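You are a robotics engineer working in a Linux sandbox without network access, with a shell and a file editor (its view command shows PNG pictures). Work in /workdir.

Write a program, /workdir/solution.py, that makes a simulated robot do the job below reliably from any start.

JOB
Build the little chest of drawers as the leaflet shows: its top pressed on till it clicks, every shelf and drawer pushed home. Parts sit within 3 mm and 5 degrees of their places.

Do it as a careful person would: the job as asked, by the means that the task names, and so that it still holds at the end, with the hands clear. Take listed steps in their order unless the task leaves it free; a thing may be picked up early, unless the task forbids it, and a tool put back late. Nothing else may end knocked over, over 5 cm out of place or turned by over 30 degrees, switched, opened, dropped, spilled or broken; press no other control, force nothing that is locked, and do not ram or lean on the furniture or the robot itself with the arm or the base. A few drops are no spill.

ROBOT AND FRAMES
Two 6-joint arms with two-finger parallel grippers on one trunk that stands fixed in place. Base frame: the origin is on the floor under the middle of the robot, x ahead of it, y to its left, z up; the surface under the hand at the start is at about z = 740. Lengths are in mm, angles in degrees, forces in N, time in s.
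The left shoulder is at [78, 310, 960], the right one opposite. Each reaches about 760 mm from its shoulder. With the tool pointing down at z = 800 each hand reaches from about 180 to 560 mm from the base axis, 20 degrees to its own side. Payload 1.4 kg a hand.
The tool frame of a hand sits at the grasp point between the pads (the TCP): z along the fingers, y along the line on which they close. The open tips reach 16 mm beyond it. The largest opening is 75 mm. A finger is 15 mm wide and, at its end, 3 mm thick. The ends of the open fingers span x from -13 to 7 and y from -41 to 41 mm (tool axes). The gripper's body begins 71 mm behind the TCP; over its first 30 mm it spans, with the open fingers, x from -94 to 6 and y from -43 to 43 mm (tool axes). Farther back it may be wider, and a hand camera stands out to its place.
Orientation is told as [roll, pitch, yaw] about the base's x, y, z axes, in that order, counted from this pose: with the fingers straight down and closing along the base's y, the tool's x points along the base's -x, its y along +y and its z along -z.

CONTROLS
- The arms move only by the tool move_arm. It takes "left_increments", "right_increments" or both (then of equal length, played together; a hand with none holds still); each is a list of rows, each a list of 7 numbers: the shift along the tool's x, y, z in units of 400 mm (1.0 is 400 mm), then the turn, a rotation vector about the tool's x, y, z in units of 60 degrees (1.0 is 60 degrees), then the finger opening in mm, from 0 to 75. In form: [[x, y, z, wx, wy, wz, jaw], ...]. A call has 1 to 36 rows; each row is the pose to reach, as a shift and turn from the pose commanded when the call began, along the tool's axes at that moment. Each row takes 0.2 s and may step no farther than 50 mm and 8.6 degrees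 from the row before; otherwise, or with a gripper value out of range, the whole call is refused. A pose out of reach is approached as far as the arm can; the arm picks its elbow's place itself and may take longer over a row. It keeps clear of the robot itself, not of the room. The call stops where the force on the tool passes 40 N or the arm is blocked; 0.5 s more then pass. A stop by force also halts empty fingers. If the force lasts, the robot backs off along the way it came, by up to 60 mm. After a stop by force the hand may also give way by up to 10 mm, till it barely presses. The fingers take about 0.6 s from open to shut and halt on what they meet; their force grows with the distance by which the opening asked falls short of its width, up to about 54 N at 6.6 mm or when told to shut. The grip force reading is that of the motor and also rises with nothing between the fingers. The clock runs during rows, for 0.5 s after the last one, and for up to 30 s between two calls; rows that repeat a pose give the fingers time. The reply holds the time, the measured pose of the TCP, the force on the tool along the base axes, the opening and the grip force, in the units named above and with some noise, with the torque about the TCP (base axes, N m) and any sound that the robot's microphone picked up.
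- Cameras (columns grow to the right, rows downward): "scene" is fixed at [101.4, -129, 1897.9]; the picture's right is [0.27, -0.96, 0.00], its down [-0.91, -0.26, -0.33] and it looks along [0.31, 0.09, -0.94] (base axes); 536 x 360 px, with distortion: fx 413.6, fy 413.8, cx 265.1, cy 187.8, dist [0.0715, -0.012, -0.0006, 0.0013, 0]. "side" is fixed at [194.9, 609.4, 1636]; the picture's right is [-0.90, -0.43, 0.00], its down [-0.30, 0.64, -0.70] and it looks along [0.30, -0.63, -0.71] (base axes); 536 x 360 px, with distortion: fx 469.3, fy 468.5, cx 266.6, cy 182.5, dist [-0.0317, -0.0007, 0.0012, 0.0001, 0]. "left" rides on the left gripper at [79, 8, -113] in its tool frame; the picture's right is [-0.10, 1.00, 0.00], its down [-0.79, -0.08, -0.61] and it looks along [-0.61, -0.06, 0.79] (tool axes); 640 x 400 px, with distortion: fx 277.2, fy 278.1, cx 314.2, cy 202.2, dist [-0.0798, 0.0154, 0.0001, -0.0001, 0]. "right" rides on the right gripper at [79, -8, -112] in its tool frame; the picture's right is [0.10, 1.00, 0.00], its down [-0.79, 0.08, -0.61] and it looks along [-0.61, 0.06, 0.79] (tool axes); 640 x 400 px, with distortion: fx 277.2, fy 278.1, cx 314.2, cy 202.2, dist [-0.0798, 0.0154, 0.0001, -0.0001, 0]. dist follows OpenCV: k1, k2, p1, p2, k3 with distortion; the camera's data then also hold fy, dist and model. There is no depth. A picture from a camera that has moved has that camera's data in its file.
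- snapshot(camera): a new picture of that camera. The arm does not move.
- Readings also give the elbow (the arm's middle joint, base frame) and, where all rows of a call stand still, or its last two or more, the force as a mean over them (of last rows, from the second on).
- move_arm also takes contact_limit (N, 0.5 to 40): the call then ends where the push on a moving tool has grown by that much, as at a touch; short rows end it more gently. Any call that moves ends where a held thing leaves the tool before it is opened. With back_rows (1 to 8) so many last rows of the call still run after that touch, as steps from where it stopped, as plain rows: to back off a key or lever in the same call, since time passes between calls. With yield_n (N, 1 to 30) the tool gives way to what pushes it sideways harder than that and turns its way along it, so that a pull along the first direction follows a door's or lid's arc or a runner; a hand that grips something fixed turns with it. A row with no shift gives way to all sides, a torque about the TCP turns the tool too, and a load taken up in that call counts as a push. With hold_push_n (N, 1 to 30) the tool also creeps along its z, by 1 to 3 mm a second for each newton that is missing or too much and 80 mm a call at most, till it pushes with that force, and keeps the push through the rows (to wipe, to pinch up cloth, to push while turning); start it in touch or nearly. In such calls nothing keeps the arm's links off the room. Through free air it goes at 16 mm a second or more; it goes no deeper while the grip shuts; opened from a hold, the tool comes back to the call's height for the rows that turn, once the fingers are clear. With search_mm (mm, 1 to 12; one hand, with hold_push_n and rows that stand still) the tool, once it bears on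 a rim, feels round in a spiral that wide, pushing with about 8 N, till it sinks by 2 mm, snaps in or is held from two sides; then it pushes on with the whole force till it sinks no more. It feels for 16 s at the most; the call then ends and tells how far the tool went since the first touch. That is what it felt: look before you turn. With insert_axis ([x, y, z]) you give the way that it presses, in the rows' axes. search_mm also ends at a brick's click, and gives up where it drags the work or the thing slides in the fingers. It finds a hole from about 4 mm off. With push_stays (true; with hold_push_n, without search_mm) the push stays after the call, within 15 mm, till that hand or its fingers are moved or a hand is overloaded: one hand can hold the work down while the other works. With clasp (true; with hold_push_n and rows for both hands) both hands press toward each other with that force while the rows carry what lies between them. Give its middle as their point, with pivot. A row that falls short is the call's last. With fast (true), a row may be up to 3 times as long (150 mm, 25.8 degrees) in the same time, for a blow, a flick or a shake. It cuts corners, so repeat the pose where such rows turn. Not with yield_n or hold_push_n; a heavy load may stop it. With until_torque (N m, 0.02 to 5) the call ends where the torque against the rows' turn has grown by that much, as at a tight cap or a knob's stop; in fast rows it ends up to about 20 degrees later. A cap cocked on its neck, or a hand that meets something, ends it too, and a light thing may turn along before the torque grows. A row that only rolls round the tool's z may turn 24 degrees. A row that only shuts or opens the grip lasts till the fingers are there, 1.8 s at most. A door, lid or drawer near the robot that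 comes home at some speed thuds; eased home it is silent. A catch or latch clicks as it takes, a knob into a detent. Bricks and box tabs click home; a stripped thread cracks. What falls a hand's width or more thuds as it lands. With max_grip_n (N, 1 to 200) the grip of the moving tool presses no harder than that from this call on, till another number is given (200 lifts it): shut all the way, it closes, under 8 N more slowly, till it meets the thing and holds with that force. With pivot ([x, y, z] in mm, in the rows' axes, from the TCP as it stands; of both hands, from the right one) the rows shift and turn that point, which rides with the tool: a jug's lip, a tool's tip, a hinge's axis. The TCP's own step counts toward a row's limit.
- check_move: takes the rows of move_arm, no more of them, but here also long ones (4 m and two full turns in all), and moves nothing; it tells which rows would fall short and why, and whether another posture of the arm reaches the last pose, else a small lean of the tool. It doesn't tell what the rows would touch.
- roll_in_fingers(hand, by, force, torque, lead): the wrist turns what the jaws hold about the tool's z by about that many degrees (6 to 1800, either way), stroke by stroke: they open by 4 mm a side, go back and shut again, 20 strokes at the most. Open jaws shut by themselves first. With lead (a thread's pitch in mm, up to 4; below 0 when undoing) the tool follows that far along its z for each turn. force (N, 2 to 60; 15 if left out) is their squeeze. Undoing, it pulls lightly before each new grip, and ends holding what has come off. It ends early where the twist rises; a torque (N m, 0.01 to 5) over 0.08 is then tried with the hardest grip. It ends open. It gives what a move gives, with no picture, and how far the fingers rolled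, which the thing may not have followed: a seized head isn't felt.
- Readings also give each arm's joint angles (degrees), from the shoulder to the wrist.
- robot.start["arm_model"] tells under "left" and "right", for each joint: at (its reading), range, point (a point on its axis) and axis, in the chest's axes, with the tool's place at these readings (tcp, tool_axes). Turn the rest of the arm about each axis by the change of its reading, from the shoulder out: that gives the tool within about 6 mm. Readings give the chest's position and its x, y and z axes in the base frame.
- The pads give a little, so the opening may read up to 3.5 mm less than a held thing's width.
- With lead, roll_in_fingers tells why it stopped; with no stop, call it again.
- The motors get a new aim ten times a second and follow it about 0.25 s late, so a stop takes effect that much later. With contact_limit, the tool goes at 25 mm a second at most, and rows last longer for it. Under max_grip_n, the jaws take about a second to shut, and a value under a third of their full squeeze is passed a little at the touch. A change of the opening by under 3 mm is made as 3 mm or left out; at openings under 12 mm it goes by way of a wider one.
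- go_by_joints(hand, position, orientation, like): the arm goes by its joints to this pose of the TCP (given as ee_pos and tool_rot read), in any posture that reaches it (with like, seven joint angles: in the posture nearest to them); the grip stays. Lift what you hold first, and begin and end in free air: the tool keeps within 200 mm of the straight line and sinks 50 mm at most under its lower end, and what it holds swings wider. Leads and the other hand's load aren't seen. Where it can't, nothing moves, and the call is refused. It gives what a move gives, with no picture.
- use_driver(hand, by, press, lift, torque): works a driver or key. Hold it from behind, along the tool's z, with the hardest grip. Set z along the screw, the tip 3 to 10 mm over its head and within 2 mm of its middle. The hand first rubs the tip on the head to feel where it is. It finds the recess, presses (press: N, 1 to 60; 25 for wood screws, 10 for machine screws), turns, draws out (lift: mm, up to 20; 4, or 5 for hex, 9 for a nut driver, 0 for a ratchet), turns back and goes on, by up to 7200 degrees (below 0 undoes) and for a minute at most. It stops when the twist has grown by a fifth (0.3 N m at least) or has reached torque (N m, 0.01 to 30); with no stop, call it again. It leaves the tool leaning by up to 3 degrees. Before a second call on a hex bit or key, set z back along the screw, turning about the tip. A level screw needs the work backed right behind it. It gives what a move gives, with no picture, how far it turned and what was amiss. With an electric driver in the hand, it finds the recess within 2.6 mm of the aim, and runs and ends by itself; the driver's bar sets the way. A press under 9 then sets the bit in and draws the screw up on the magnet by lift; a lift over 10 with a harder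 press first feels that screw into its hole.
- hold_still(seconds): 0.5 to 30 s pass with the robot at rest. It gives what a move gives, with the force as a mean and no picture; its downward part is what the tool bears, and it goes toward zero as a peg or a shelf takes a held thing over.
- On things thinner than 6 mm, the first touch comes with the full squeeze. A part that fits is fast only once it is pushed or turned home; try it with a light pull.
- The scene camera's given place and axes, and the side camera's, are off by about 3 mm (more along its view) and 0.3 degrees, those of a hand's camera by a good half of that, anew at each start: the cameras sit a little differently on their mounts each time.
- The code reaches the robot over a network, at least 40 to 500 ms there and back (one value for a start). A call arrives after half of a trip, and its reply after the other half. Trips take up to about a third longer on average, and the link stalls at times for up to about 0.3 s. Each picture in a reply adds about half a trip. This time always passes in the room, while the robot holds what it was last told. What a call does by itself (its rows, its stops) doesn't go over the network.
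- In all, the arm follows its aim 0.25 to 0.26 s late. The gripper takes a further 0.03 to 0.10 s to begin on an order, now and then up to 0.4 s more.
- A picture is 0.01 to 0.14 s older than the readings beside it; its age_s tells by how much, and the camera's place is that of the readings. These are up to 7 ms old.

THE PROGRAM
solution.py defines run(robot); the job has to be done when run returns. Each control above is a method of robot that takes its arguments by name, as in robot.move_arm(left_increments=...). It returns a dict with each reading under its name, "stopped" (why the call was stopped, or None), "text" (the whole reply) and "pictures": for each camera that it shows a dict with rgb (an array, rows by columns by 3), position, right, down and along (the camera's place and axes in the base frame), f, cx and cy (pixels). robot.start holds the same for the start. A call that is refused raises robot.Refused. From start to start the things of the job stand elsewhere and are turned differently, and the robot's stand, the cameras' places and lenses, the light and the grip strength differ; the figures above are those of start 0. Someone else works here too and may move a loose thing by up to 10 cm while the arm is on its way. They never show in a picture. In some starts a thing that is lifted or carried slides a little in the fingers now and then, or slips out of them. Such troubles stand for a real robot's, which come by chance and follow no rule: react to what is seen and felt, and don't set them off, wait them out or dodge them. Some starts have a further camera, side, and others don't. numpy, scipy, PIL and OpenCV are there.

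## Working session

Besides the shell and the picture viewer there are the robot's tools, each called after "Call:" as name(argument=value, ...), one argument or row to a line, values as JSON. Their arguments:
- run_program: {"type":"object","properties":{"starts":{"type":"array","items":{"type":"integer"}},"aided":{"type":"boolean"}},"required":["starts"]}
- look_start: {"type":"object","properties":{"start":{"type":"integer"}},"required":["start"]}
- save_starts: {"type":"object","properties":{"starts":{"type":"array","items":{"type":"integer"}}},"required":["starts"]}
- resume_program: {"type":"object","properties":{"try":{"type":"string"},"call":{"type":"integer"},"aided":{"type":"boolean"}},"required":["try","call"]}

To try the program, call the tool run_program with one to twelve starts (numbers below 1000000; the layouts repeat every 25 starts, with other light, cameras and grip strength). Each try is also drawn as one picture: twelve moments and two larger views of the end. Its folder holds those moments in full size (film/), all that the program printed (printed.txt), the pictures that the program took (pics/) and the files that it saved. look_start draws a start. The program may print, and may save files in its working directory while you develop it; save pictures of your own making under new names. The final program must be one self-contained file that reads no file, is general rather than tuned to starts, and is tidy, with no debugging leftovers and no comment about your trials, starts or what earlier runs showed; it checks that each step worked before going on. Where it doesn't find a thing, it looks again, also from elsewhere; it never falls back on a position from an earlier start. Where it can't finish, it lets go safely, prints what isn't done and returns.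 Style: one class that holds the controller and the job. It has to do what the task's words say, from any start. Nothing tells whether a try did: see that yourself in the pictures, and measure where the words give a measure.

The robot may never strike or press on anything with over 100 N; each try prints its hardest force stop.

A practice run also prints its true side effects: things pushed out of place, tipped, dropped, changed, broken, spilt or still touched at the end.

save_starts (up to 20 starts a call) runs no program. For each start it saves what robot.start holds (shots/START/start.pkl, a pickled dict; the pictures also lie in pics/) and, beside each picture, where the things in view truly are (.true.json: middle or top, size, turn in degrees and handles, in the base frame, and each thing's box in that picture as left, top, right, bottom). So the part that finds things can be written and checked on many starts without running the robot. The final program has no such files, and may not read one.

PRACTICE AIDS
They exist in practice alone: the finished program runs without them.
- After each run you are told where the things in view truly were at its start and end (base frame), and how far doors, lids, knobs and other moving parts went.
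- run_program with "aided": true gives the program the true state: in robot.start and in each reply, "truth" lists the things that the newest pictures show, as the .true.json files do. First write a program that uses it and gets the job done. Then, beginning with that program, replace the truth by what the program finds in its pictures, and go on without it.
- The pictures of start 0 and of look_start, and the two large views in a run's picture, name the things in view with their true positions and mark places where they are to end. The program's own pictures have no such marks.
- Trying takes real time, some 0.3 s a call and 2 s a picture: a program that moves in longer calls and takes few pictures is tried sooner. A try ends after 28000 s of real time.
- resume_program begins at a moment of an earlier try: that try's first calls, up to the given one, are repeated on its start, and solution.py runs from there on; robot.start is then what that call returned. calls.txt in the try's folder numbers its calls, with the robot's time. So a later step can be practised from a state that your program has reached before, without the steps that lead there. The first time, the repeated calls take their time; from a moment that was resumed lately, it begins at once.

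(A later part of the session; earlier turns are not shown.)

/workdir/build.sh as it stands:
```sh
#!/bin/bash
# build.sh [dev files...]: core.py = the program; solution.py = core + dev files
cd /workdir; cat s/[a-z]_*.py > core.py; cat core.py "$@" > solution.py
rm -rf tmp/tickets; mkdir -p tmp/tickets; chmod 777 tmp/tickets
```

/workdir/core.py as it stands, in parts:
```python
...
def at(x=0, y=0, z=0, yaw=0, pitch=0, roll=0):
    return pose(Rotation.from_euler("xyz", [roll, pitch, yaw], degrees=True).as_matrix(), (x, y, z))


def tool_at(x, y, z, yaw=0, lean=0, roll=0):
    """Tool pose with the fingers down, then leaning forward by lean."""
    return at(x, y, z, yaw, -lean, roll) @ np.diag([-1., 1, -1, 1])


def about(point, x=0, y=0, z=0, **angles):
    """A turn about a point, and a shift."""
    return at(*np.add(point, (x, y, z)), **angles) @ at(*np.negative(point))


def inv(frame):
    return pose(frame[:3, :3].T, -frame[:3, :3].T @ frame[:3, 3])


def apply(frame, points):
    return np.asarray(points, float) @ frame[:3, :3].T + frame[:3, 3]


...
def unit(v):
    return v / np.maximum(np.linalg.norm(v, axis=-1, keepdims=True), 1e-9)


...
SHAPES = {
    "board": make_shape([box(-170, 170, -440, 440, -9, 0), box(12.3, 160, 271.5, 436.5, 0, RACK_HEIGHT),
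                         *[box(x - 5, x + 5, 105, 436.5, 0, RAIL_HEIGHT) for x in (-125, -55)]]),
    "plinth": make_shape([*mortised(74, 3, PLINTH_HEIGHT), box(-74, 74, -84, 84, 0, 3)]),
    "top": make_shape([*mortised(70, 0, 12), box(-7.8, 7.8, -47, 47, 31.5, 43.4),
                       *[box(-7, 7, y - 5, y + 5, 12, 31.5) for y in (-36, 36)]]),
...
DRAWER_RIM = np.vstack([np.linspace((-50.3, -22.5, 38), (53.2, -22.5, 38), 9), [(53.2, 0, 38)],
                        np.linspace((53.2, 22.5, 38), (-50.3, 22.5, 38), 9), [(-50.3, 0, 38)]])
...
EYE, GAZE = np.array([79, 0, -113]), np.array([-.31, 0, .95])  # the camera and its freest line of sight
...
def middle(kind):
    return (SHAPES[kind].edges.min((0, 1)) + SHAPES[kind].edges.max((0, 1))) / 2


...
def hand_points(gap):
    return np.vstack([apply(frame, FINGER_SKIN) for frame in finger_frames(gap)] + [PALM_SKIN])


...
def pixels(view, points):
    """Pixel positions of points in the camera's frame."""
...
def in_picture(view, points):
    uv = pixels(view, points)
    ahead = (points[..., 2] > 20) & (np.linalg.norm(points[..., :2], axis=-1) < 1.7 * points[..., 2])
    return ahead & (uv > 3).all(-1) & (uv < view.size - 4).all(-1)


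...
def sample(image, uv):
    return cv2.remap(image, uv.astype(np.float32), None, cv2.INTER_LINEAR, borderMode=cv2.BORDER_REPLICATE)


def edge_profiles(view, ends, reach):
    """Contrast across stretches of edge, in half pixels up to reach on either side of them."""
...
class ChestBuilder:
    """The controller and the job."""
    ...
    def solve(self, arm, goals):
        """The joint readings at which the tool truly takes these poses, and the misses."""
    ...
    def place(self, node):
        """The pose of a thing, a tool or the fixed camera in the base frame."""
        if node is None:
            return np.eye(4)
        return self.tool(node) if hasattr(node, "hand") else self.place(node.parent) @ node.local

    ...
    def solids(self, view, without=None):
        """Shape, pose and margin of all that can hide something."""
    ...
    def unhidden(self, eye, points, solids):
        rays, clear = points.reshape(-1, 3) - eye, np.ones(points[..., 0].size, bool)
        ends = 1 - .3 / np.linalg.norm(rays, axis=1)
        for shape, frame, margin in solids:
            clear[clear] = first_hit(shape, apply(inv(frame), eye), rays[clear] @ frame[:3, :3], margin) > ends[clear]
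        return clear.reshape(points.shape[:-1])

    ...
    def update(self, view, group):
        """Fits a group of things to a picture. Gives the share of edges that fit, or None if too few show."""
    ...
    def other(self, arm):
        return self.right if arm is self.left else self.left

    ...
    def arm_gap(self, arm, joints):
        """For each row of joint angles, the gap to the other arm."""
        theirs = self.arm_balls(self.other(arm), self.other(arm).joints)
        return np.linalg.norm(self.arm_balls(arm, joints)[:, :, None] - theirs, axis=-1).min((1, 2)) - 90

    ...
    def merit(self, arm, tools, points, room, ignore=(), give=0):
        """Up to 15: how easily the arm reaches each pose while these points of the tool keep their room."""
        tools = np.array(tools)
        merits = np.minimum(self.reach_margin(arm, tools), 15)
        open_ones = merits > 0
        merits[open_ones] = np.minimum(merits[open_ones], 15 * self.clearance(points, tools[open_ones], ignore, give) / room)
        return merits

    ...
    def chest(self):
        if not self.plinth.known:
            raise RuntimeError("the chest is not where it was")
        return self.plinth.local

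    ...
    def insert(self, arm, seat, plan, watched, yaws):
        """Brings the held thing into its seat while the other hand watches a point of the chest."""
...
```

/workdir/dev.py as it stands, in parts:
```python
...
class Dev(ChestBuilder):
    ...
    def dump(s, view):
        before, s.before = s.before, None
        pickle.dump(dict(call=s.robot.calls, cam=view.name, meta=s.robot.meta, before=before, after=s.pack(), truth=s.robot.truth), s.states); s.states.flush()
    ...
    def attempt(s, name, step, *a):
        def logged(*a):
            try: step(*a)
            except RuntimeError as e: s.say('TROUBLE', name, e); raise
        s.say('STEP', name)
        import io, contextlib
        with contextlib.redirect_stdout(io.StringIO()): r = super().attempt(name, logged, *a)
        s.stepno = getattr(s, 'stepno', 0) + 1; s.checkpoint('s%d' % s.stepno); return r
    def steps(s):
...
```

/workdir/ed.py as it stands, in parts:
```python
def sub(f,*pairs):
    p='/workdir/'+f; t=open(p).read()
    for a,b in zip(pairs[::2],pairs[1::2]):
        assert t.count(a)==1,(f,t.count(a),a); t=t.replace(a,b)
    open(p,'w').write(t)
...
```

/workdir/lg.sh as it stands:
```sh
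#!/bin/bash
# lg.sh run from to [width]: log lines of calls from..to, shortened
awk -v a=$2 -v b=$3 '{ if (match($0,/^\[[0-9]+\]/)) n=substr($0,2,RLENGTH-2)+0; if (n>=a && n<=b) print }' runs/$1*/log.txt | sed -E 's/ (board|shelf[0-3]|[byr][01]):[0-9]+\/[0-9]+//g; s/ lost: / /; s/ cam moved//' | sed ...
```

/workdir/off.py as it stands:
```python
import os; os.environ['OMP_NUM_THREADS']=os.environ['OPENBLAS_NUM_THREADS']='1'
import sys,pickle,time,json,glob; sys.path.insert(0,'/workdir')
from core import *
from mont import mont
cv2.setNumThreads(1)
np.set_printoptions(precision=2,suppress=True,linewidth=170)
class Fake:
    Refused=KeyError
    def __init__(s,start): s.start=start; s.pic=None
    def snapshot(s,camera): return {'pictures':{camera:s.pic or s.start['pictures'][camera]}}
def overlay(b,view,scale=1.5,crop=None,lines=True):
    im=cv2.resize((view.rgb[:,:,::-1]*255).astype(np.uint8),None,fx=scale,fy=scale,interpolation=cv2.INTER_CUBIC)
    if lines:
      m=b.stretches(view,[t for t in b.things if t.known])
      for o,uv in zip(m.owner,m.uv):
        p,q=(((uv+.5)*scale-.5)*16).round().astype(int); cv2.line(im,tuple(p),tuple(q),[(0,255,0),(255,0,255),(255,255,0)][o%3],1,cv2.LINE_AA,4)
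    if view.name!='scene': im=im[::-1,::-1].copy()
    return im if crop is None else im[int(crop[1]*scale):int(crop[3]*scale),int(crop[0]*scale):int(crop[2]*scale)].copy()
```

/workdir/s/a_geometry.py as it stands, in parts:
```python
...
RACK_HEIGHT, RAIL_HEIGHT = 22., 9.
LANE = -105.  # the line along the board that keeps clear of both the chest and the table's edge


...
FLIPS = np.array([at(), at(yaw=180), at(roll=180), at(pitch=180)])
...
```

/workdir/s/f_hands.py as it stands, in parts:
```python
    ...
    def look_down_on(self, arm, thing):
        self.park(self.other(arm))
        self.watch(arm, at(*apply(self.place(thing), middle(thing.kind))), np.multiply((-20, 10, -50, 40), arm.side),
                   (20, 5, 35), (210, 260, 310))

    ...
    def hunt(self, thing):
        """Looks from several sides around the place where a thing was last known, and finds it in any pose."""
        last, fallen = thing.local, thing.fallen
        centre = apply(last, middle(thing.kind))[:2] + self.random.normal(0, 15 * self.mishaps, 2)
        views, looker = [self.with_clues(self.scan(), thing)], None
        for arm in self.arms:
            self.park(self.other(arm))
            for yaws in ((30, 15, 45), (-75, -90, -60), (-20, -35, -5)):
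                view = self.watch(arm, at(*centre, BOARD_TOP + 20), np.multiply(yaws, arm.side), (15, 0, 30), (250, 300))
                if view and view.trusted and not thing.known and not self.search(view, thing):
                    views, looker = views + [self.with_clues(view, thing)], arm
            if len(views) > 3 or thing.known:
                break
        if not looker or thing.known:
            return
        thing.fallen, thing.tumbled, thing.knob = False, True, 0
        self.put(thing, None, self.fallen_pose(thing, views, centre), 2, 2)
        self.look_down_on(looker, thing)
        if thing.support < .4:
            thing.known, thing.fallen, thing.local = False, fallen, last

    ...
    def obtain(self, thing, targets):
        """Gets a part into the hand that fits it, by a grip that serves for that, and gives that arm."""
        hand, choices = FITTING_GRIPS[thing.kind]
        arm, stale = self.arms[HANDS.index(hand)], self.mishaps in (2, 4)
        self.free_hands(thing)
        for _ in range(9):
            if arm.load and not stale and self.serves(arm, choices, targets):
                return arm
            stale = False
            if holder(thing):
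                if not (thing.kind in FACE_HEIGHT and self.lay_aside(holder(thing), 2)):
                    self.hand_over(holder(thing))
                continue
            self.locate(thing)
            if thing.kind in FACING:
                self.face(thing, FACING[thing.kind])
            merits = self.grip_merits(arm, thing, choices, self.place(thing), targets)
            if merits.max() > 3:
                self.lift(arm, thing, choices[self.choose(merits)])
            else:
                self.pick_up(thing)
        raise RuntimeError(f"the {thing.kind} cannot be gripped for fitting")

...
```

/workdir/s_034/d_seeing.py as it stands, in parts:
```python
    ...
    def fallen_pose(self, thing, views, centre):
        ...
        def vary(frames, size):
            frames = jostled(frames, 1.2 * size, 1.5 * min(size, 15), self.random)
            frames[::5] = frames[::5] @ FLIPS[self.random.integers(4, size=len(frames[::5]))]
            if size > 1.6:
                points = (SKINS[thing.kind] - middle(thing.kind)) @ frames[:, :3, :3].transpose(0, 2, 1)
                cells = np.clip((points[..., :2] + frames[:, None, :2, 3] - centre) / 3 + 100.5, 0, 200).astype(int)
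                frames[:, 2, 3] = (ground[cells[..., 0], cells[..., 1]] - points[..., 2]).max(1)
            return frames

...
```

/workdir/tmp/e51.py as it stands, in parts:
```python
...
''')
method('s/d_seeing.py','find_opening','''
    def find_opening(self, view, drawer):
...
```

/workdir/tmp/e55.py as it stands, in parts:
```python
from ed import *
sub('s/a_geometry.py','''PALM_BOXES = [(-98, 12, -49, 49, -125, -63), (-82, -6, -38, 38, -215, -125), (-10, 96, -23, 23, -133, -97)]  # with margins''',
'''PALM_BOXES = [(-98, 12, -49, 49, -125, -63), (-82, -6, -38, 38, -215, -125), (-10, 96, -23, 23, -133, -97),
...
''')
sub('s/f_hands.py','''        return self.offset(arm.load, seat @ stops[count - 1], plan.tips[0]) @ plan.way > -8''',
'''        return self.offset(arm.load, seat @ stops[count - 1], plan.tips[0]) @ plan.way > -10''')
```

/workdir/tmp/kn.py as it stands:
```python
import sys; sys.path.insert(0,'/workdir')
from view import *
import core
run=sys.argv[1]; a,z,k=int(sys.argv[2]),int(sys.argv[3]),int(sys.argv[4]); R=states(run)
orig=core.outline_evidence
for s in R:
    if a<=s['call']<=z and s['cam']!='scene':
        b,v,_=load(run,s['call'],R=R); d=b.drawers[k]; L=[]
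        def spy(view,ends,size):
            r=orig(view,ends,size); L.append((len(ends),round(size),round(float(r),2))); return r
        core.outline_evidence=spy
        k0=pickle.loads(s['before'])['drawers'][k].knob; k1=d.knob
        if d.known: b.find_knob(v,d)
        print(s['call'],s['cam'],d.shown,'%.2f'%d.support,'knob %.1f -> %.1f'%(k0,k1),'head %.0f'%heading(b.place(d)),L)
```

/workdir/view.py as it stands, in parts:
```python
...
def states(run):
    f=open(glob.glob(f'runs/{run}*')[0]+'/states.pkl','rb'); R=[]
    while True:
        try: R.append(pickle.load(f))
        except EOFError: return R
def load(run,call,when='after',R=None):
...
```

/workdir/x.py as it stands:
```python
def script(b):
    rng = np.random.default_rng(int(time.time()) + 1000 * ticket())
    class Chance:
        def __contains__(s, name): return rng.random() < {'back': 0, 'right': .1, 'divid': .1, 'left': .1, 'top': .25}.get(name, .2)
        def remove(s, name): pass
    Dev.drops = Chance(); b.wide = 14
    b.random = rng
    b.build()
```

```bash
cd /workdir && cat tmp/op.py; cat view.py; ./build.sh >/dev/null; ./build.sh dev.py x.py; python tmp/kn.py 035_start2182 597 650 1
```

```text
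import sys; sys.path.insert(0,'/workdir')
from view import *
import collections
C=collections.Counter()
for run in sys.argv[1:]:
    R=states(run)
    for s in R:
        if s['cam']=='scene': continue
        st=pickle.loads(s['after'])
        ks=[k for k,d in enumerate(st['drawers']) if d.known and d.shown>20 and d.parent is not st['plinth'] and not d.guided]
        if not ks or (s['call']%2 and '2139' not in run): continue
        b,v,_=load(run,s['call'],R=R)
        for k in ks:
            d=b.drawers[k]; d.fallen=False; L=d.local; b.find_opening(v,d)
            if d.local is not L: print(run,s['call'],k,'flipped, support %.2f'%d.support); C['flip']+=1; continue
            C['kept']+=1; d.local=L=L@about(middle('drawer'),roll=180); b.find_opening(v,d); C['back' if d.local is not L else 'undecided']+=1
print(C)
from off import *
from PIL import Image
def states(run):
    f=open(glob.glob(f'runs/{run}*')[0]+'/states.pkl','rb'); R=[]
    while True:
        try: R.append(pickle.load(f))
        except EOFError: return R
def load(run,call,when='after',R=None):
    d=glob.glob(f'runs/{run}*')[0]; R=R or states(run); k=[i for i,s in enumerate(R) if s['call']==call][-1]; s=R[k]
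    b=ChestBuilder.__new__(ChestBuilder); b.__dict__.update(pickle.loads(s[when]))
    for t in b.things: t.shape=SHAPES[t.kind]
    fs=[x for x in sorted(glob.glob(f"{d}/pics/*_{s['cam']}.json"),key=lambda x:int(os.path.basename(x).split('_')[0])) if '/000_' not in x]
    same=lambda m:np.allclose(m['position'],s['meta']['position'],atol=1e-3) and np.allclose(m['along'],s['meta']['along'],atol=1e-5) and abs(m.get('age_s',0)-s['meta'].get('age_s',0))<1e-6
    f=[min((x for x in fs if same(json.load(open(x)))),key=lambda x:abs(int(os.path.basename(x).split('_')[0])-1.15*call))[:-4]+'png']
    pic=dict(s['meta'],rgb=np.array(Image.open(f[0]).convert('RGB')))
    b.robot=Fake(None); b.robot.pic=pic
    return b,make_view(s['cam'],pic),s
if __name__=='__main__':
    # view.py run cols scale call[b|a|n] ...   (b before, a after, n no lines; 'all' draws lost things too)
    run,cols,scale=sys.argv[1],int(sys.argv[2]),float(sys.argv[3]); R=states(run); ims=[]; crop=None; L=[]
    for c in sys.argv[4:]:
        if ',' in c: crop=[int(x) for x in c.split(',')]; continue
        m=c[-1] if c[-1] in 'abn' else 'a'; b,v,s=load(run,int(c.rstrip('abn')),'before' if m=='b' else 'after',R)
        ims.append(overlay(b,v,scale,crop,m!='n')); L.append(c)
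    mont(ims,'tmp/a.png',cols,labels=L)
597 right 0 0.00 knob 3.0 -> 3.0 head -144 []
599 right 120 0.49 knob 0.0 -> 1.9 head 142 [(14, 28, -1.87)]
601 right 48 0.91 knob 1.9 -> 3.0 head 142 [(14, 21, 1.38), (8, 19, -1.29)]
603 right 55 0.89 knob 3.0 -> 3.0 head 142 [(8, 24, 1.6)]
610 left 83 0.50 knob 3.0 -> 3.0 head -43 [(14, 19, 1.24)]
612 left 70 0.39 knob 3.0 -> 3.0 head -43 []
614 left 66 0.46 knob 3.0 -> 3.0 head -43 [(14, 34, 2.0)]
619 right 40 0.70 knob 3.0 -> 3.0 head -43 [(14, 20, -0.63)]
622 left 70 0.48 knob 3.0 -> 3.0 head -58 [(14, 42, 2.0)]
624 right 57 0.43 knob 3.0 -> 3.0 head -58 [(14, 15, -1.0)]
626 left 68 0.50 knob 3.0 -> 3.0 head -58 [(14, 41, 2.0)]
627 right 54 0.51 knob 3.0 -> 3.0 head -58 [(14, 15, -0.99)]
630 left 66 0.61 knob 3.0 -> 1.8 head -51 [(14, 42, -1.17)]
631 right 46 0.52 knob 1.8 -> 1.8 head -48 []
634 left 70 0.47 knob 1.8 -> 2.7 head -58 [(14, 42, 0.87)]
635 right 55 0.42 knob 2.7 -> 3.0 head -58 [(14, 15, -0.77)]
637 left 71 0.44 knob 3.0 -> 3.0 head -58 [(14, 42, 1.09)]
638 right 55 0.45 knob 3.0 -> 3.0 head -58 [(14, 15, -0.99)]
641 left 54 0.32 knob 3.0 -> 3.0 head -50 []
642 right 30 0.48 knob 3.0 -> 3.0 head -50 []
644 left 51 0.31 knob 3.0 -> 3.0 head -50 []
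645 right 19 0.56 knob 3.0 -> 3.0 head -50 []
649 left 41 0.55 knob 3.0 -> 3.0 head -50 [(14, 26, 1.76)]
650 right 38 0.41 knob 3.0 -> 3.0 head -50 [(14, 14, 0.49)]
```

```bash
cd /workdir && python view.py 035_start2182 3 0.85 599n 601n 610n 612n 614n 619n 622n 624n 626n
```

```text
(no output)
```

View /workdir/tmp/a.png

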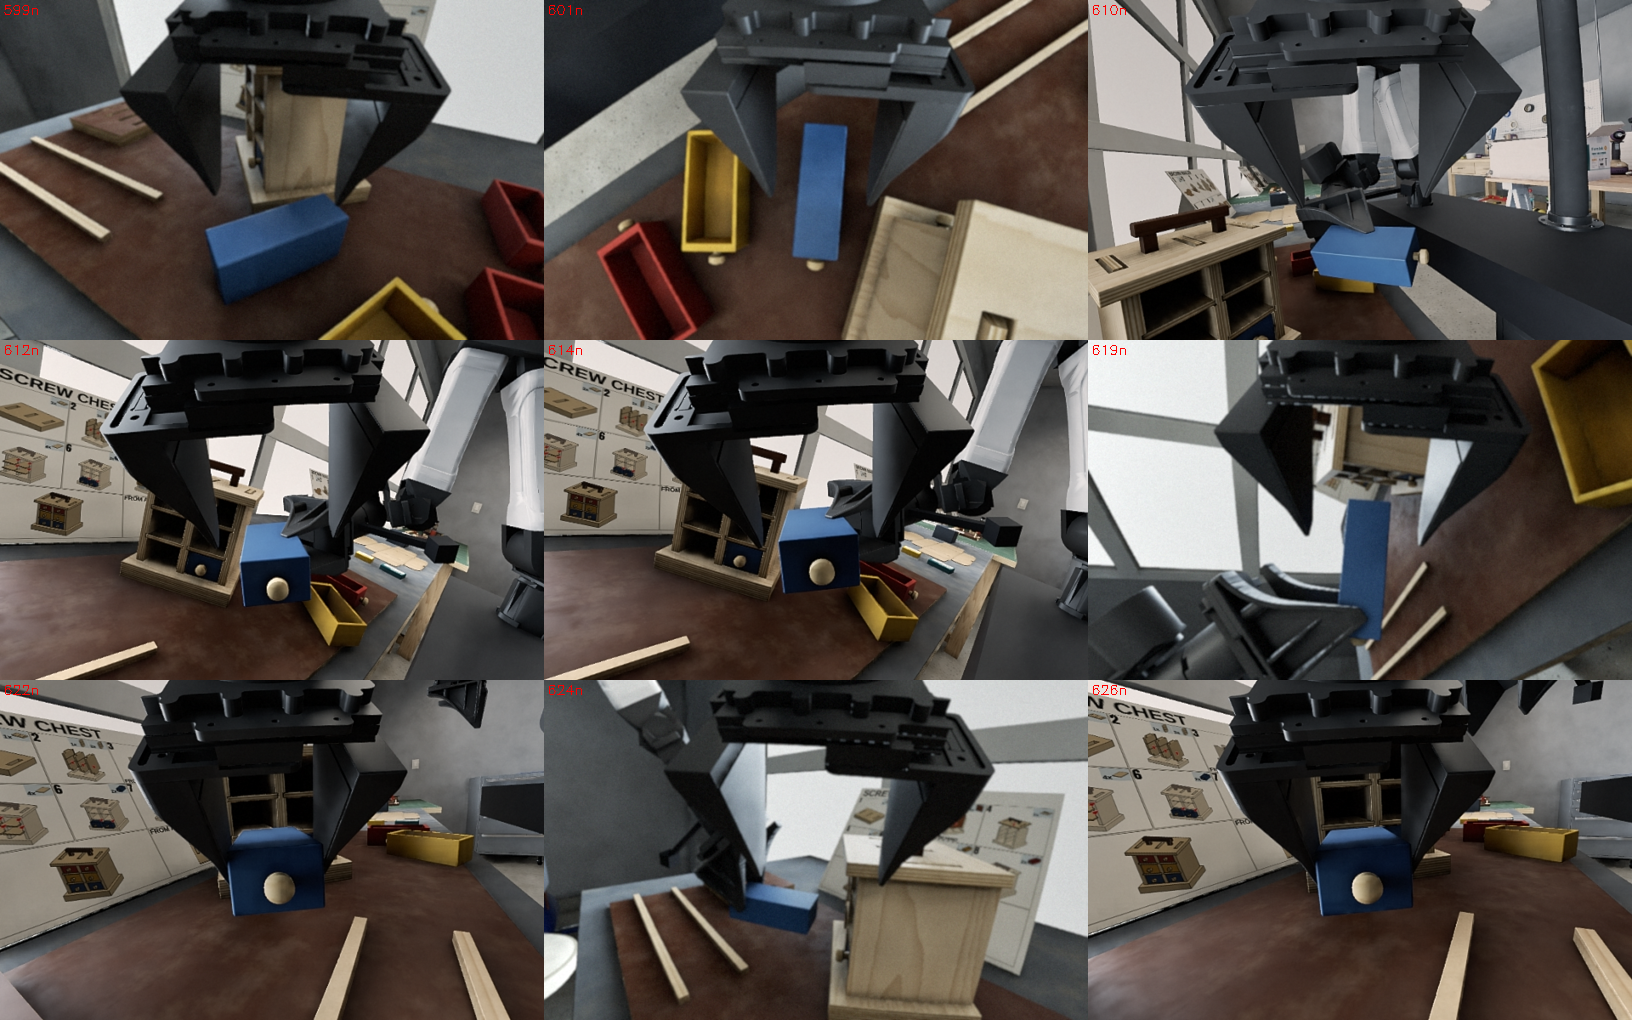

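```bash
cd /workdir && cat > tmp/op2.py <<'EOF'
import sys; sys.path.insert(0,'/workdir')
from view import *
run=sys.argv[1]; a,z,k=map(int,sys.argv[2:5]); R=states(run)
def rim(self,view,drawer):
    camera, frame = self.camera(view.name)[0], self.place(drawer)
    eye = apply(inv(frame), camera[:3, 3]) - middle("drawer")
    flip = about(middle("drawer"), roll=180)
    rim = apply(frame if eye[2] > 0 else frame @ flip, np.stack([DRAWER_RIM, np.roll(DRAWER_RIM, 1, 0)], 1))
    local, facing = apply(inv(camera), rim), (abs(eye[2]) - 19) / np.linalg.norm(eye)
    seen = (in_picture(view, local) & self.unhidden(camera[:3, 3], rim, self.solids(view, drawer))).all(1)
    score=np.nan
    if seen.any():
        contrast = edge_profiles(view, pixels(view, local[seen]), 1).max(1)
        score = np.mean(contrast / (contrast + .05))
    return 'sup %.2f seen %d facing %.2f dist %.0f side %+d score %.2f'%(drawer.support,seen.sum(),facing,np.linalg.norm(eye),np.sign(eye[2]),score)
if __name__=='__main__':
  for s in R:
    if a<=s['call']<=z and s['cam']!='scene':
        b,v,_=load(run,s['call'],R=R); d=b.drawers[k]
        print(s['call'],s['cam'],d.tumbled,rim(b,v,d))
EOF
python tmp/op2.py 035_start2182 599 640 1
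```

```text
599 right True sup 0.49 seen 20 facing 0.45 dist 217 side +1 score 0.51
601 right True sup 0.91 seen 20 facing -0.04 dist 227 side -1 score 0.78
603 right True sup 0.89 seen 20 facing -0.05 dist 198 side -1 score 0.63
610 left True sup 0.50 seen 14 facing 0.56 dist 292 side +1 score 0.34
612 left True sup 0.39 seen 14 facing 0.28 dist 239 side +1 score 0.33
614 left True sup 0.46 seen 14 facing 0.21 dist 214 side +1 score 0.31
619 right True sup 0.70 seen 20 facing -0.06 dist 228 side -1 score 0.67
622 left True sup 0.48 seen 20 facing 0.11 dist 185 side +1 score 0.72
624 right True sup 0.43 seen 16 facing 0.40 dist 352 side +1 score 0.65
626 left True sup 0.50 seen 20 facing 0.11 dist 185 side +1 score 0.69
627 right True sup 0.51 seen 15 facing 0.42 dist 357 side +1 score 0.69
630 left True sup 0.61 seen 20 facing 0.00 dist 181 side +1 score 0.75
631 right True sup 0.52 seen 14 facing 0.45 dist 351 side +1 score 0.70
634 left True sup 0.47 seen 20 facing 0.12 dist 184 side +1 score 0.78
635 right True sup 0.42 seen 15 facing 0.42 dist 352 side +1 score 0.64
637 left True sup 0.44 seen 20 facing 0.13 dist 184 side +1 score 0.73
638 right True sup 0.45 seen 15 facing 0.42 dist 356 side +1 score 0.67
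```

```bash
cd /workdir && cat > tmp/e57.py <<'EOF'
from ed import *
sub('s/f_hands.py','''        thing.fallen, thing.tumbled, thing.knob = False, True, 0
''','''        thing.fallen, thing.tumbled, thing.knob = False, thing.kind == "drawer", 0
''','''        for _ in range(9):
            if arm.load and not stale''','''        for _ in range(9):
            if arm.load and thing.tumbled:
                self.look_down_on(self.other(arm), thing)  # shows which way up it is
            if arm.load and not stale''')
sub('s/d_seeing.py','''            frames[::5] = frames[::5] @ FLIPS[self.random.integers(4, size=len(frames[::5]))]
''','''            frames[::5] = frames[::5] @ FLIPS[self.random.integers(4, size=len(frames[::5]))]
            frames[:, 0, 3] = np.maximum(frames[:, 0, 3], self.board.local[0, 3] + TABLE_EDGE)
''')
sub('s/a_geometry.py','''LANE = -105.  # the line along the board that keeps clear of both the chest and the table's edge
''','''TABLE_EDGE, LANE = -212., -105.  # across the board; the lane keeps clear of both that edge and the chest
''')
EOF
PYTHONPATH=$PYTHONPATH:. python tmp/e57.py && ./build.sh && cat tmp/mkck.py tmp/smoke.py | head -40; ls runs/035_start2182/ | head -30 | tr '\n' ' '; sed -n 595,612p runs/035_start2182/calls.txt | cut -c1-100
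```

```text
import sys; sys.path.insert(0,'/workdir')
from view import *
R=states(sys.argv[1]); s=[x for x in R if x['call']==int(sys.argv[2])][-1]
D=pickle.loads(s['after'])
for t in D['things']:
    for k,v in dict(guided=False,seated=False).items():
        if not hasattr(t,k): setattr(t,k,v)
f='/workdir/runs/%s/ck_x_%s.pkl'%(sys.argv[1],sys.argv[2]); open(f,'wb').write(pickle.dumps(D)); print(f, D.get('stepno'))
# runs solution.py against a crude kinematic stand-in until the first hand picture; catches harness bugs
import runpy,pickle,os,sys,numpy as np
os.makedirs('/workdir/tmp/smoke',exist_ok=True); os.chdir('/workdir/tmp/smoke')
st=pickle.load(open('/workdir/shots/0/start.pkl','rb'))
class Done(BaseException): pass
class R:
    start=st; Refused=KeyError; n=0
    def snapshot(s,camera):
        if camera!='scene': raise Done
        return dict(st,pictures={camera:st['pictures'][camera]})
    def move_arm(s,**k): s.n+=1; raise Done
    go_by_joints=move_arm
g=runpy.run_path('/workdir/solution.py'); g=g['run'].__globals__
g['ChestBuilder'].park=lambda s,a:None
try: g['run'](R())
except Done: print('smoke ok')
calls.txt ck_end_1026.pkl ck_s10_397.pkl ck_s11_452.pkl ck_s12_512.pkl ck_s13_572.pkl ck_s14_665.pkl ck_s15_768.pkl ck_s16_877.pkl ck_s17_959.pkl ck_s18_1019.pkl ck_s19_1025.pkl ck_s1_35.pkl ck_s2_81.pkl ck_s3_94.pkl ck_s4_120.pkl ck_s5_154.pkl ck_s6_195.pkl ck_s7_243.pkl ck_s8_271.pkl ck_s9_333.pkl film film.png hunt_353.pkl hunt_54.pkl hunt_597.pkl hunt_64.pkl hunt_684.pkl hunt_705.pkl hunt_795.pkl 595 1293.6 s snapshot
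596 1298.0 s move_arm
597 1298.1 s snapshot
598 1308.1 s move_arm
599 1308.2 s snapshot
600 1316.8 s move_arm
601 1316.9 s snapshot
602 1320.7 s move_arm
603 1320.8 s snapshot
604 1324.9 s move_arm
605 1326.9 s move_arm
606 1328.1 s move_arm
607 1337.3 s move_arm
608 1339.9 s move_arm
609 1346.2 s move_arm
610 1346.3 s snapshot
611 1352.0 s move_arm
612 1352.2 s snapshot
```

```bash
cd /workdir && python tmp/mkck.py 035_start2182 619 && cat tmp/x_plain.py && (echo "RESUME='/workdir/runs/035_start2182/ck_x_619.pkl'"; cat <<'EOF'
def script(b):
    name, *step = next(iter(b.steps()))
    b.attempt(name, *step)
EOF
) > x.py && ./build.sh dev.py x.py && sed -n 617,621p runs/035_start2182/calls.txt
```

```text
/workdir/runs/035_start2182/ck_x_619.pkl 13
def script(b):
    b.build()
617 1364.5 s move_arm
618 1365.9 s move_arm
619 1366.0 s snapshot
620 1372.9 s move_arm
621 1376.0 s move_arm
```

Call:
resume_program(
  try="035_start2182",
  call=619,
  aided=true,
)

```text
start 2182: the program ran to its end; ended at 1479 s after 56 calls; force stops 0; side effects: none; picture: runs/036_start2182/film.png
truly, at the start (base frame, mm): chest side middle [506.0, 328.0, 833.0], turned -90.0 degrees; chest divider middle [500.0, 284.0, 833.0], turned -90.0 degrees; chest side middle [506.0, 240.0, 833.0], turned -90.0 degrees; chest back panel middle [500.0, 367.0, 820.0], turned 0.0 degrees; chest shelf middle [325.0, 350.0, 761.0], turned -90.0 degrees; chest shelf middle [325.0, 264.0, 761.0], turned -90.0 degrees; chest shelf middle [325.0, 178.0, 761.0], turned -90.0 degrees; chest shelf middle [325.0, 92.0, 761.0], turned -90.0 degrees; blue screw drawer middle [296.0, -428.0, 768.0], turned 61.0 degrees; blue screw drawer middle [493.0, -210.0, 768.0],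 turned -90.0 degrees; yellow screw drawer middle [298.0, -200.0, 768.0], turned 58.0 degrees; yellow screw drawer middle [496.0, -458.0, 768.0], turned -142.0 degrees; red screw drawer middle [494.0, -345.0, 768.0], turned -90.0 degrees; red screw drawer middle [333.0, -295.0, 768.0], turned -90.0 degrees; chest top middle [523.0, 114.0, 771.0], turned -178.0 degrees; chest parts board middle [415.0, -50.0, 755.0], turned -90.0 degrees
truly, at the end (base frame, mm): chest side middle [558.0, -26.0, 835.0], turned -139.0 degrees; chest divider middle [504.0, -64.0, 835.0], turned -139.0 degrees; chest side middle [459.0, -113.0, 835.0], turned -139.0 degrees; chest back panel middle [546.0, -111.0, 838.0], turned -139.0 degrees; chest shelf middle [530.0, -44.0, 861.0], turned -139.0 degrees; chest shelf middle [480.0, -87.0, 861.0], turned -138.0 degrees; chest shelf middle [529.0, -44.0, 815.0], turned -139.0 degrees; chest shelf middle [480.0, -87.0, 815.0], turned -139.0 degrees; blue screw drawer middle [525.0, -39.0, 792.0], turned 41.0 degrees; blue screw drawer middle [476.0, -82.0, 792.0], turned -139.0 degrees; yellow screw drawer middle [299.0, -200.0, 768.0], turned 58.0 degrees; yellow screw drawer middle [497.0, -458.0, 768.0], turned -142.0 degrees; red screw drawer middle [495.0, -345.0, 768.0], turned -90.0 degrees; red screw drawer middle [331.0, -299.0, 768.0], turned -89.0 degrees; chest top middle [504.0, -64.0, 926.0], turned -139.0 degrees; chest parts board middle [415.0, -50.0, 755.0], turned -90.0 degrees
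```

```bash
cd /workdir && ./lg.sh 036_start2182 619 680 170 | grep -v "offset\|settle\|  touch\|support" | head -20; python tmp/op2.py 036_start2182 619 630 1
```

```text
[619] STEP slide a blue drawer in
[619] route r 3 [225.3, -41.1, 1046.7] 0.3s
[621] look r  0.9 0.15 plint:27/66 top:51/61 right:20/57 divid:12/46 left:16/44 0.2s
[621] route r 2 [170.0, -460.0, 1010.0] 0.2s
[622] route l 2 [393.6, 127.8, 822.4] 0.4s
[624] look l  1.8 0.12 plint:6/53 right:4/28 divid:20/59 left:5/98 0.3s
[624] route r 2 [335.8, -80.6, 931.6] 0.2s
[626] look r  0.9 0.19 plint:44/74 top:70/51 right:65/45 divid:21/55 left:13/64 0.4s
[628] look l  0.7 0.16 plint:7/69 divid:23/59 left:8/90 0.1s
[629] look r  0.4 0.03 plint:45/74 top:70/51 right:65/48 divid:21/56 left:13/68 0.1s
[632] look l  0.7 0.10 plint:10/63 right:2/34 divid:19/54 left:12/77 0.4s
[633] look r  0.4 0.08 plint:43/66 top:71/53 right:65/47 divid:23/33 left:8/62 0.6s
[633] TRIAL Db 0 0 7 [0.0, 0.0, 0.0] [-15.7, -2.5, -0.4] [-0.2, -1.6, -2.3]
[636] SLID? b1 12.2 10.1 1s
[636] look l  0.4 0.14 plint:4/64 divid:19/50 left:5/98 1.6s
[637] look r  0.4 0.06 plint:49/68 top:71/53 right:65/46 divid:23/42 left:15/60 0.3s
[640] SLID? b1 10.8 9.6 1s
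[640] look l  1.1 0.21 plint:5/68 divid:17/55 left:7/89 1.1s
[641] look r  0.2 0.04 plint:45/75 top:71/53 right:65/48 divid:23/44 left:15/59 0.3s
[644] SLID? b1 12.2 10.0 1s
621 right True sup 0.56 seen 13 facing 0.49 dist 313 side +1 score 0.73
624 left True sup 0.48 seen 20 facing 0.11 dist 185 side +1 score 0.71
626 right True sup 0.48 seen 16 facing 0.39 dist 352 side +1 score 0.67
628 left True sup 0.51 seen 20 facing 0.10 dist 185 side +1 score 0.68
629 right True sup 0.52 seen 15 facing 0.42 dist 356 side +1 score 0.69
```

```bash
cd /workdir && ./build.sh && cat > tmp/od.py <<'EOF'
import sys; sys.path.insert(0,'/workdir')
from view import *
import collections
C=collections.Counter(); N=0
Y=(20,-10,50,-40,80); L=(-10,5,20,35); D=(210,250)
for run in sorted(glob.glob('runs/034_*'))[:10]:
    run=run[5:]; R=states(run); done=set()
    for s in R:
        if s['cam']!='left': continue
        st=pickle.loads(s['after']); t=st['left'].load
        if not t or t.kind!='drawer': continue
        k=[x is t for x in st['drawers']].index(True)
        b=ChestBuilder.__new__(ChestBuilder); b.__dict__.update(st)
        for x in b.things: x.shape=SHAPES[x.kind]
        loc=(inv(b.chest())@b.place(t))[:3,3]
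        if k in done or not -175<loc[0]<-145: continue
        done.add(k); N+=1; arm=b.right; frame=at(*apply(b.place(t),middle('drawer')))
        opts=list(product(Y,L,D))
        tools=np.array([frame@tool_at(0,0,0,y,l)@at(*-(EYE+d*GAZE)) for y,l,d in opts])
        m=np.minimum(b.merit(arm,tools,hand_points(75),30),b.arm_gap(arm,b.solve(arm,tools)[0])/3)
        for o,x in zip(opts,m): C[o]+=x>3
        C['any']+=m.max()>3
print(N,C['any'])
for y in Y: print(y,[[C[(y,l,d)] for d in D] for l in L])
EOF
python tmp/od.py
```

```text
60 60
20 [[np.int64(0), np.int64(0)], [np.int64(0), np.int64(1)], [np.int64(0), np.int64(2)], [np.int64(0), np.int64(22)]]
-10 [[np.int64(0), np.int64(0)], [np.int64(0), np.int64(2)], [np.int64(0), np.int64(0)], [np.int64(0), np.int64(0)]]
50 [[np.int64(0), np.int64(0)], [np.int64(0), np.int64(0)], [np.int64(0), np.int64(24)], [np.int64(2), np.int64(58)]]
-40 [[np.int64(4), np.int64(3)], [np.int64(0), np.int64(0)], [np.int64(0), np.int64(0)], [np.int64(0), np.int64(0)]]
80 [[np.int64(0), np.int64(0)], [np.int64(0), np.int64(0)], [np.int64(0), np.int64(34)], [np.int64(18), np.int64(55)]]
```

```bash
cd /workdir && cat > tmp/op3.py <<'EOF'
import sys; sys.path.insert(0,'/workdir')
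from view import *
out=[]
def siderim(s):
    r=DRAWER_RIM.copy(); z=19+r[:,1]*15.5/22.5*s; return np.c_[r[:,0],np.full(len(r),26.*s),z]
for run in sys.argv[1:]:
    R=states(run)
    for s in R:
        if s['cam']=='scene': continue
        st=pickle.loads(s['after'])
        ks=[k for k,d in enumerate(st['drawers']) if d.known and d.shown>20 and d.support>.28 and d.parent is not st['plinth'] and not d.guided]
        bad='2182' in run
        if bad: ks=[k for k in ks if k==1 and 597<s['call']<645]
        if not ks or (s['call']%3 and not bad): continue
        b,v,_=load(run,s['call'],R=R)
        for k in ks:
            d=b.drawers[k]; camera,frame=b.camera(v.name)[0],b.place(d)
            eye=apply(inv(frame),camera[:3,3])-middle('drawer'); dist=np.linalg.norm(eye)
            sg=np.sign(eye[1])
            for lab,pts,facing in ((('closedtop' if bad else 'open'),DRAWER_RIM,(eye[2]-19)/dist),('side',siderim(sg),(abs(eye[1])-26)/dist)):
                if facing<.2 or dist>420: continue
                rim=apply(frame,np.stack([pts,np.roll(pts,1,0)],1)); local=apply(inv(camera),rim)
                seen=(in_picture(v,local)&b.unhidden(camera[:3,3],rim,b.solids(v,d))).all(1)
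                if seen.sum()<10: continue
                uv=pixels(v,local[seen]); c=pixels(v,apply(inv(camera)@frame,pts.mean(0)[None]))[0]
                n=unit(uv[:,1]-uv[:,0])@[[0,1],[-1,0]]; inward=((c-uv.mean(1))*n).sum(1)>0
                uv=np.where(inward[:,None,None],uv,uv[:,::-1]); n=np.where(inward[:,None],n,-n)
                prof=edge_profiles(v,uv,4)
                off=np.arange(-8,9)/2; spots=uv[:,:1]+np.linspace(0,1,5)[:,None]*(uv[:,1:]-uv[:,:1])
                val=sample(v.rgb,(spots[:,:,None]+off[:,None]*n[:,None,None]).reshape(len(uv),-1,2)).reshape(len(uv),5,-1,3).mean(1)
                out.append(dict(lab=lab,run=run,call=s['call'],k=k,facing=facing,dist=dist,prof=prof,val=val,sup=d.support,inward=inward.mean()))
pickle.dump(out,open('tmp/op3_%s.pkl'%sys.argv[1][-4:],'wb')); print(len(out))
EOF
cd /workdir && A=$(ls runs | grep ^034 | head -5); B=$(ls runs | grep ^034 | tail -5); C=$(ls runs | grep ^031 | head -4); (python tmp/op3.py $A 035_start2182 036_start2182 & python tmp/op3.py $B; wait); ls tmp/op3_*
```

```text
419
443
tmp/op3_2150.pkl
tmp/op3_2160.pkl
```

```bash
cd /workdir && cat > tmp/op4.py <<'EOF'
import pickle,glob,numpy as np
D=sum([pickle.load(open(f,'rb')) for f in glob.glob('tmp/op3_*.pkl')],[])
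def cur(d):
    c=d['prof'][:,6:11].max(1); return np.mean(c/(c+.05))
def peak(d,a=7,z=12):
    p=d['prof']; i=p[:,1:-1]; k=np.where((i>p[:,:-2])&(i>=p[:,2:]),i,0)[:,a-1:z-1].max(1); return np.mean(k/(k+.05))
def dark(d,a=6,z=9,i=13):
    g=d['val'].mean(2); r=g[:,a:z].max(1)-g[:,i]; r=r/(g[:,i]+.1); return np.median(r)
def dark2(d):
    g=d['val'].max(2); r=(g[:,5:10].max(1)-g[:,11:15].min(1))/(g[:,5:10].max(1)+.1); return np.median(r)
def inner(d):
    c=d['prof'][:,8:13].max(1); return np.median(c/(c+.05))
def ridge(d):
    g=d['val'].max(2); s=np.maximum(g[:,6:11]-g[:,8:13],0).max(1)/(g[:,6:13].mean(1)+.1); return np.mean(s/(s+.08))
for name,f in dict(cur=cur,peak=peak,dark=dark,dark2=dark2,inner=inner,ridge=ridge).items():
    print(name)
    for lo,hi in ((0,1.3),(1.3,2),(2,2.7),(2.7,9)):
        row=''
        for lab in ('open','side','closedtop'):
            x=[f(d) for d in D if d['lab']==lab and lo<=970/d['dist']*(d['facing']+.08)<hi]
            if x: row+=' %s n=%d %s'%(lab,len(x),np.round(np.percentile(x,[0,3,50,97,100] if len(x)>8 else [0,100]),2))
        print('  ',lo,row)
EOF
python tmp/op4.py
```

```text
cur
   0  open n=133 [0.73 0.77 0.85 0.9  0.91] side n=42 [0.47 0.5  0.69 0.77 0.8 ] closedtop n=1 [0.68 0.68]
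   1.3  open n=153 [0.61 0.68 0.85 0.91 0.93] side n=69 [0.33 0.41 0.59 0.7  0.76] closedtop n=13 [0.32 0.33 0.69 0.75 0.75]
   2  open n=67 [0.65 0.71 0.84 0.89 0.91] side n=192 [0.25 0.39 0.53 0.74 0.81] closedtop n=2 [0.35 0.51]
   2.7  open n=106 [0.57 0.74 0.81 0.87 0.89] side n=84 [0.14 0.18 0.42 0.61 0.67]
peak
   0  open n=133 [0.4  0.46 0.81 0.9  0.91] side n=42 [0.   0.   0.06 0.48 0.56] closedtop n=1 [0.36 0.36]
   1.3  open n=153 [0.31 0.46 0.84 0.91 0.93] side n=69 [0.   0.   0.06 0.27 0.41] closedtop n=13 [0.   0.01 0.09 0.25 0.25]
   2  open n=67 [0.17 0.53 0.82 0.88 0.88] side n=192 [0.   0.   0.04 0.24 0.46] closedtop n=2 [0.02 0.04]
   2.7  open n=106 [0.35 0.49 0.78 0.86 0.87] side n=84 [0.   0.01 0.06 0.27 0.36]
dark
   0  open n=133 [0.25 0.35 1.   2.19 3.54] side n=42 [-0.06 -0.04  0.    0.09  0.31] closedtop n=1 [-0.05 -0.05]
   1.3  open n=153 [0.18 0.43 1.13 3.13 3.65] side n=69 [-0.06 -0.03  0.01  0.09  0.12] closedtop n=13 [-0.07 -0.07 -0.05 -0.   -0.  ]
   2  open n=67 [0.25 0.37 1.01 1.93 2.01] side n=192 [-0.08 -0.02  0.    0.2   0.45] closedtop n=2 [-0.01 -0.  ]
   2.7  open n=106 [0.36 0.49 0.91 1.58 1.77] side n=84 [-0.05 -0.03 -0.    0.04  0.07]
dark2
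   0  open n=133 [0.15 0.2  0.45 0.65 0.72] side n=42 [-0.03 -0.02  0.02  0.18  0.26] closedtop n=1 [-0.02 -0.02]
   1.3  open n=153 [0.19 0.24 0.48 0.73 0.77] side n=69 [-0.03 -0.01  0.01  0.1   0.24] closedtop n=13 [-0.04 -0.04 -0.03  0.    0.  ]
   2  open n=67 [0.23 0.24 0.47 0.62 0.63] side n=192 [-0.02 -0.01  0.01  0.21  0.34] closedtop n=2 [-0. -0.]
   2.7  open n=106 [0.28 0.31 0.47 0.61 0.66] side n=84 [-0.03 -0.01  0.    0.04  0.13]
inner
   0  open n=133 [0.73 0.76 0.85 0.9  0.92] side n=42 [0.33 0.36 0.6  0.72 0.75] closedtop n=1 [0.67 0.67]
   1.3  open n=153 [0.68 0.74 0.86 0.91 0.92] side n=69 [0.19 0.21 0.52 0.64 0.69] closedtop n=13 [0.13 0.13 0.62 0.69 0.69]
   2  open n=67 [0.68 0.72 0.85 0.9  0.91] side n=192 [0.13 0.2  0.39 0.64 0.75] closedtop n=2 [0.12 0.3 ]
   2.7  open n=106 [0.7  0.75 0.82 0.87 0.89] side n=84 [0.07 0.12 0.28 0.5  0.52]
ridge
   0  open n=133 [0.44 0.59 0.76 0.86 0.89] side n=42 [0.04 0.05 0.14 0.4  0.69] closedtop n=1 [0.01 0.01]
   1.3  open n=153 [0.43 0.49 0.78 0.89 0.92] side n=69 [0.02 0.04 0.11 0.36 0.39] closedtop n=13 [0.   0.   0.01 0.05 0.05]
   2  open n=67 [0.45 0.53 0.75 0.84 0.86] side n=192 [0.02 0.02 0.11 0.45 0.61] closedtop n=2 [0.04 0.12]
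   2.7  open n=106 [0.45 0.6  0.74 0.83 0.86] side n=84 [0.01 0.02 0.06 0.2  0.29]
```

```bash
cd /workdir && cat > tmp/op5.py <<'EOF'
import sys; sys.path.insert(0,'/workdir')
from view import *
out=[]
xs=np.linspace(-45,48,9)
def ring(inset,half=26): return np.array([(x,s*(half-inset)) for x in xs for s in (-1,1)])
INS=(.5,1,1.75,2.5,3,6,8,10)
for run in sys.argv[1:]:
    R=states(run)
    for s in R:
        if s['cam']=='scene': continue
        st=pickle.loads(s['after'])
        ks=[k for k,d in enumerate(st['drawers']) if d.known and d.shown>20 and d.support>.28 and d.parent is not st['plinth'] and not d.guided]
        bad='2182' in run
        if bad: ks=[k for k in ks if k==1 and 597<s['call']<645]
        if not ks or (s['call']%3 and not bad): continue
        b,v,_=load(run,s['call'],R=R)
        for k in ks:
            d=b.drawers[k]; camera,frame=b.camera(v.name)[0],b.place(d)
            eye=apply(inv(frame),camera[:3,3])-middle('drawer'); dist=np.linalg.norm(eye)
            sg=np.sign(eye[1])
            top=np.array([np.c_[ring(i),np.full(18,38)] for i in INS]); side=np.array([np.c_[ring(i,19)[:,0],np.full(18,26*sg),19+ring(i,19)[:,1]] for i in INS])
            for lab,pts,facing in ((('closedtop' if bad else 'open'),top,(eye[2]-19)/dist),('side',side,(abs(eye[1])-26)/dist)):
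                if facing<.1 or dist>450: continue
                rim=apply(frame,pts); local=apply(inv(camera),rim)
                seen=(in_picture(v,local)&b.unhidden(camera[:3,3],rim,b.solids(v,d))).all(0)
                if seen.sum()<9: continue
                out.append(dict(lab=lab,run=run,call=s['call'],k=k,facing=facing,dist=dist,val=sample(v.rgb,pixels(v,local[:,seen])),sup=d.support))
pickle.dump(out,open('tmp/op5_%s.pkl'%sys.argv[1][-4:],'wb')); print(len(out))
EOF
A=$(ls runs | grep ^034 | head -5); B=$(ls runs | grep ^034 | tail -5); (python tmp/op5.py $A 035_start2182 036_start2182 & python tmp/op5.py $B; wait)
cat > tmp/op6.py <<'EOF'
import pickle,glob,numpy as np
D=sum([pickle.load(open(f,'rb')) for f in glob.glob('tmp/op5_*.pkl')],[])
def mk(r,i): 
    def f(d):
        g=d['val'].mean(2)+.1; return np.median(g[r].max(0)/g[i].min(0))
    return f
for name,f in dict(one=mk([2],[6]),three=mk([1,2,4],[6]),two=mk([2,4],[5,7])).items():
    print(name)
    for lo,hi in ((.1,.25),(.25,.45),(.45,1)):
        row=''
        for lab in ('open','side','closedtop'):
            x=[f(d) for d in D if d['lab']==lab and lo<=d['facing']<hi]
            if x: row+=' %s n=%d %s'%(lab,len(x),np.round(np.percentile(x,[0,3,50,97,100] if len(x)>8 else [0,100]),2))
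        print('  ',lo,row)
EOF
python tmp/op6.py
```

```text
595
601
one
   0.1  open n=214 [0.88 1.   1.44 3.23 5.06] side n=57 [0.77 0.88 1.06 1.25 1.27] closedtop n=12 [0.76 0.78 0.91 1.03 1.03]
   0.25  open n=261 [1.13 1.28 2.52 3.96 4.48] side n=77 [0.8  0.84 1.03 1.24 1.47] closedtop n=12 [0.85 0.85 0.87 0.99 1.03]
   0.45  open n=223 [1.29 1.62 2.51 4.02 5.6 ] side n=337 [0.78 0.88 1.05 1.48 1.68] closedtop n=3 [0.9  0.98]
three
   0.1  open n=214 [0.96 1.08 1.54 3.35 5.06] side n=57 [0.79 0.93 1.14 1.32 1.34] closedtop n=12 [0.96 0.96 1.01 1.11 1.12]
   0.25  open n=261 [1.16 1.36 2.62 4.33 5.2 ] side n=77 [0.88 0.93 1.08 1.52 1.57] closedtop n=12 [0.92 0.92 0.93 1.05 1.1 ]
   0.45  open n=223 [1.49 1.72 2.61 4.46 6.44] side n=337 [0.89 0.94 1.17 1.7  1.93] closedtop n=3 [0.96 1.05]
two
   0.1  open n=214 [1.04 1.15 1.76 4.25 5.72] side n=57 [0.93 0.94 1.08 1.29 1.3 ] closedtop n=12 [0.97 0.97 1.02 1.05 1.06]
   0.25  open n=261 [1.14 1.42 2.79 4.78 5.35] side n=77 [0.92 0.96 1.05 1.28 1.49] closedtop n=12 [0.93 0.93 0.94 1.01 1.04]
   0.45  open n=223 [1.38 1.76 2.69 4.58 6.45] side n=337 [0.94 0.96 1.08 1.54 1.75] closedtop n=3 [0.98 1.02]
```

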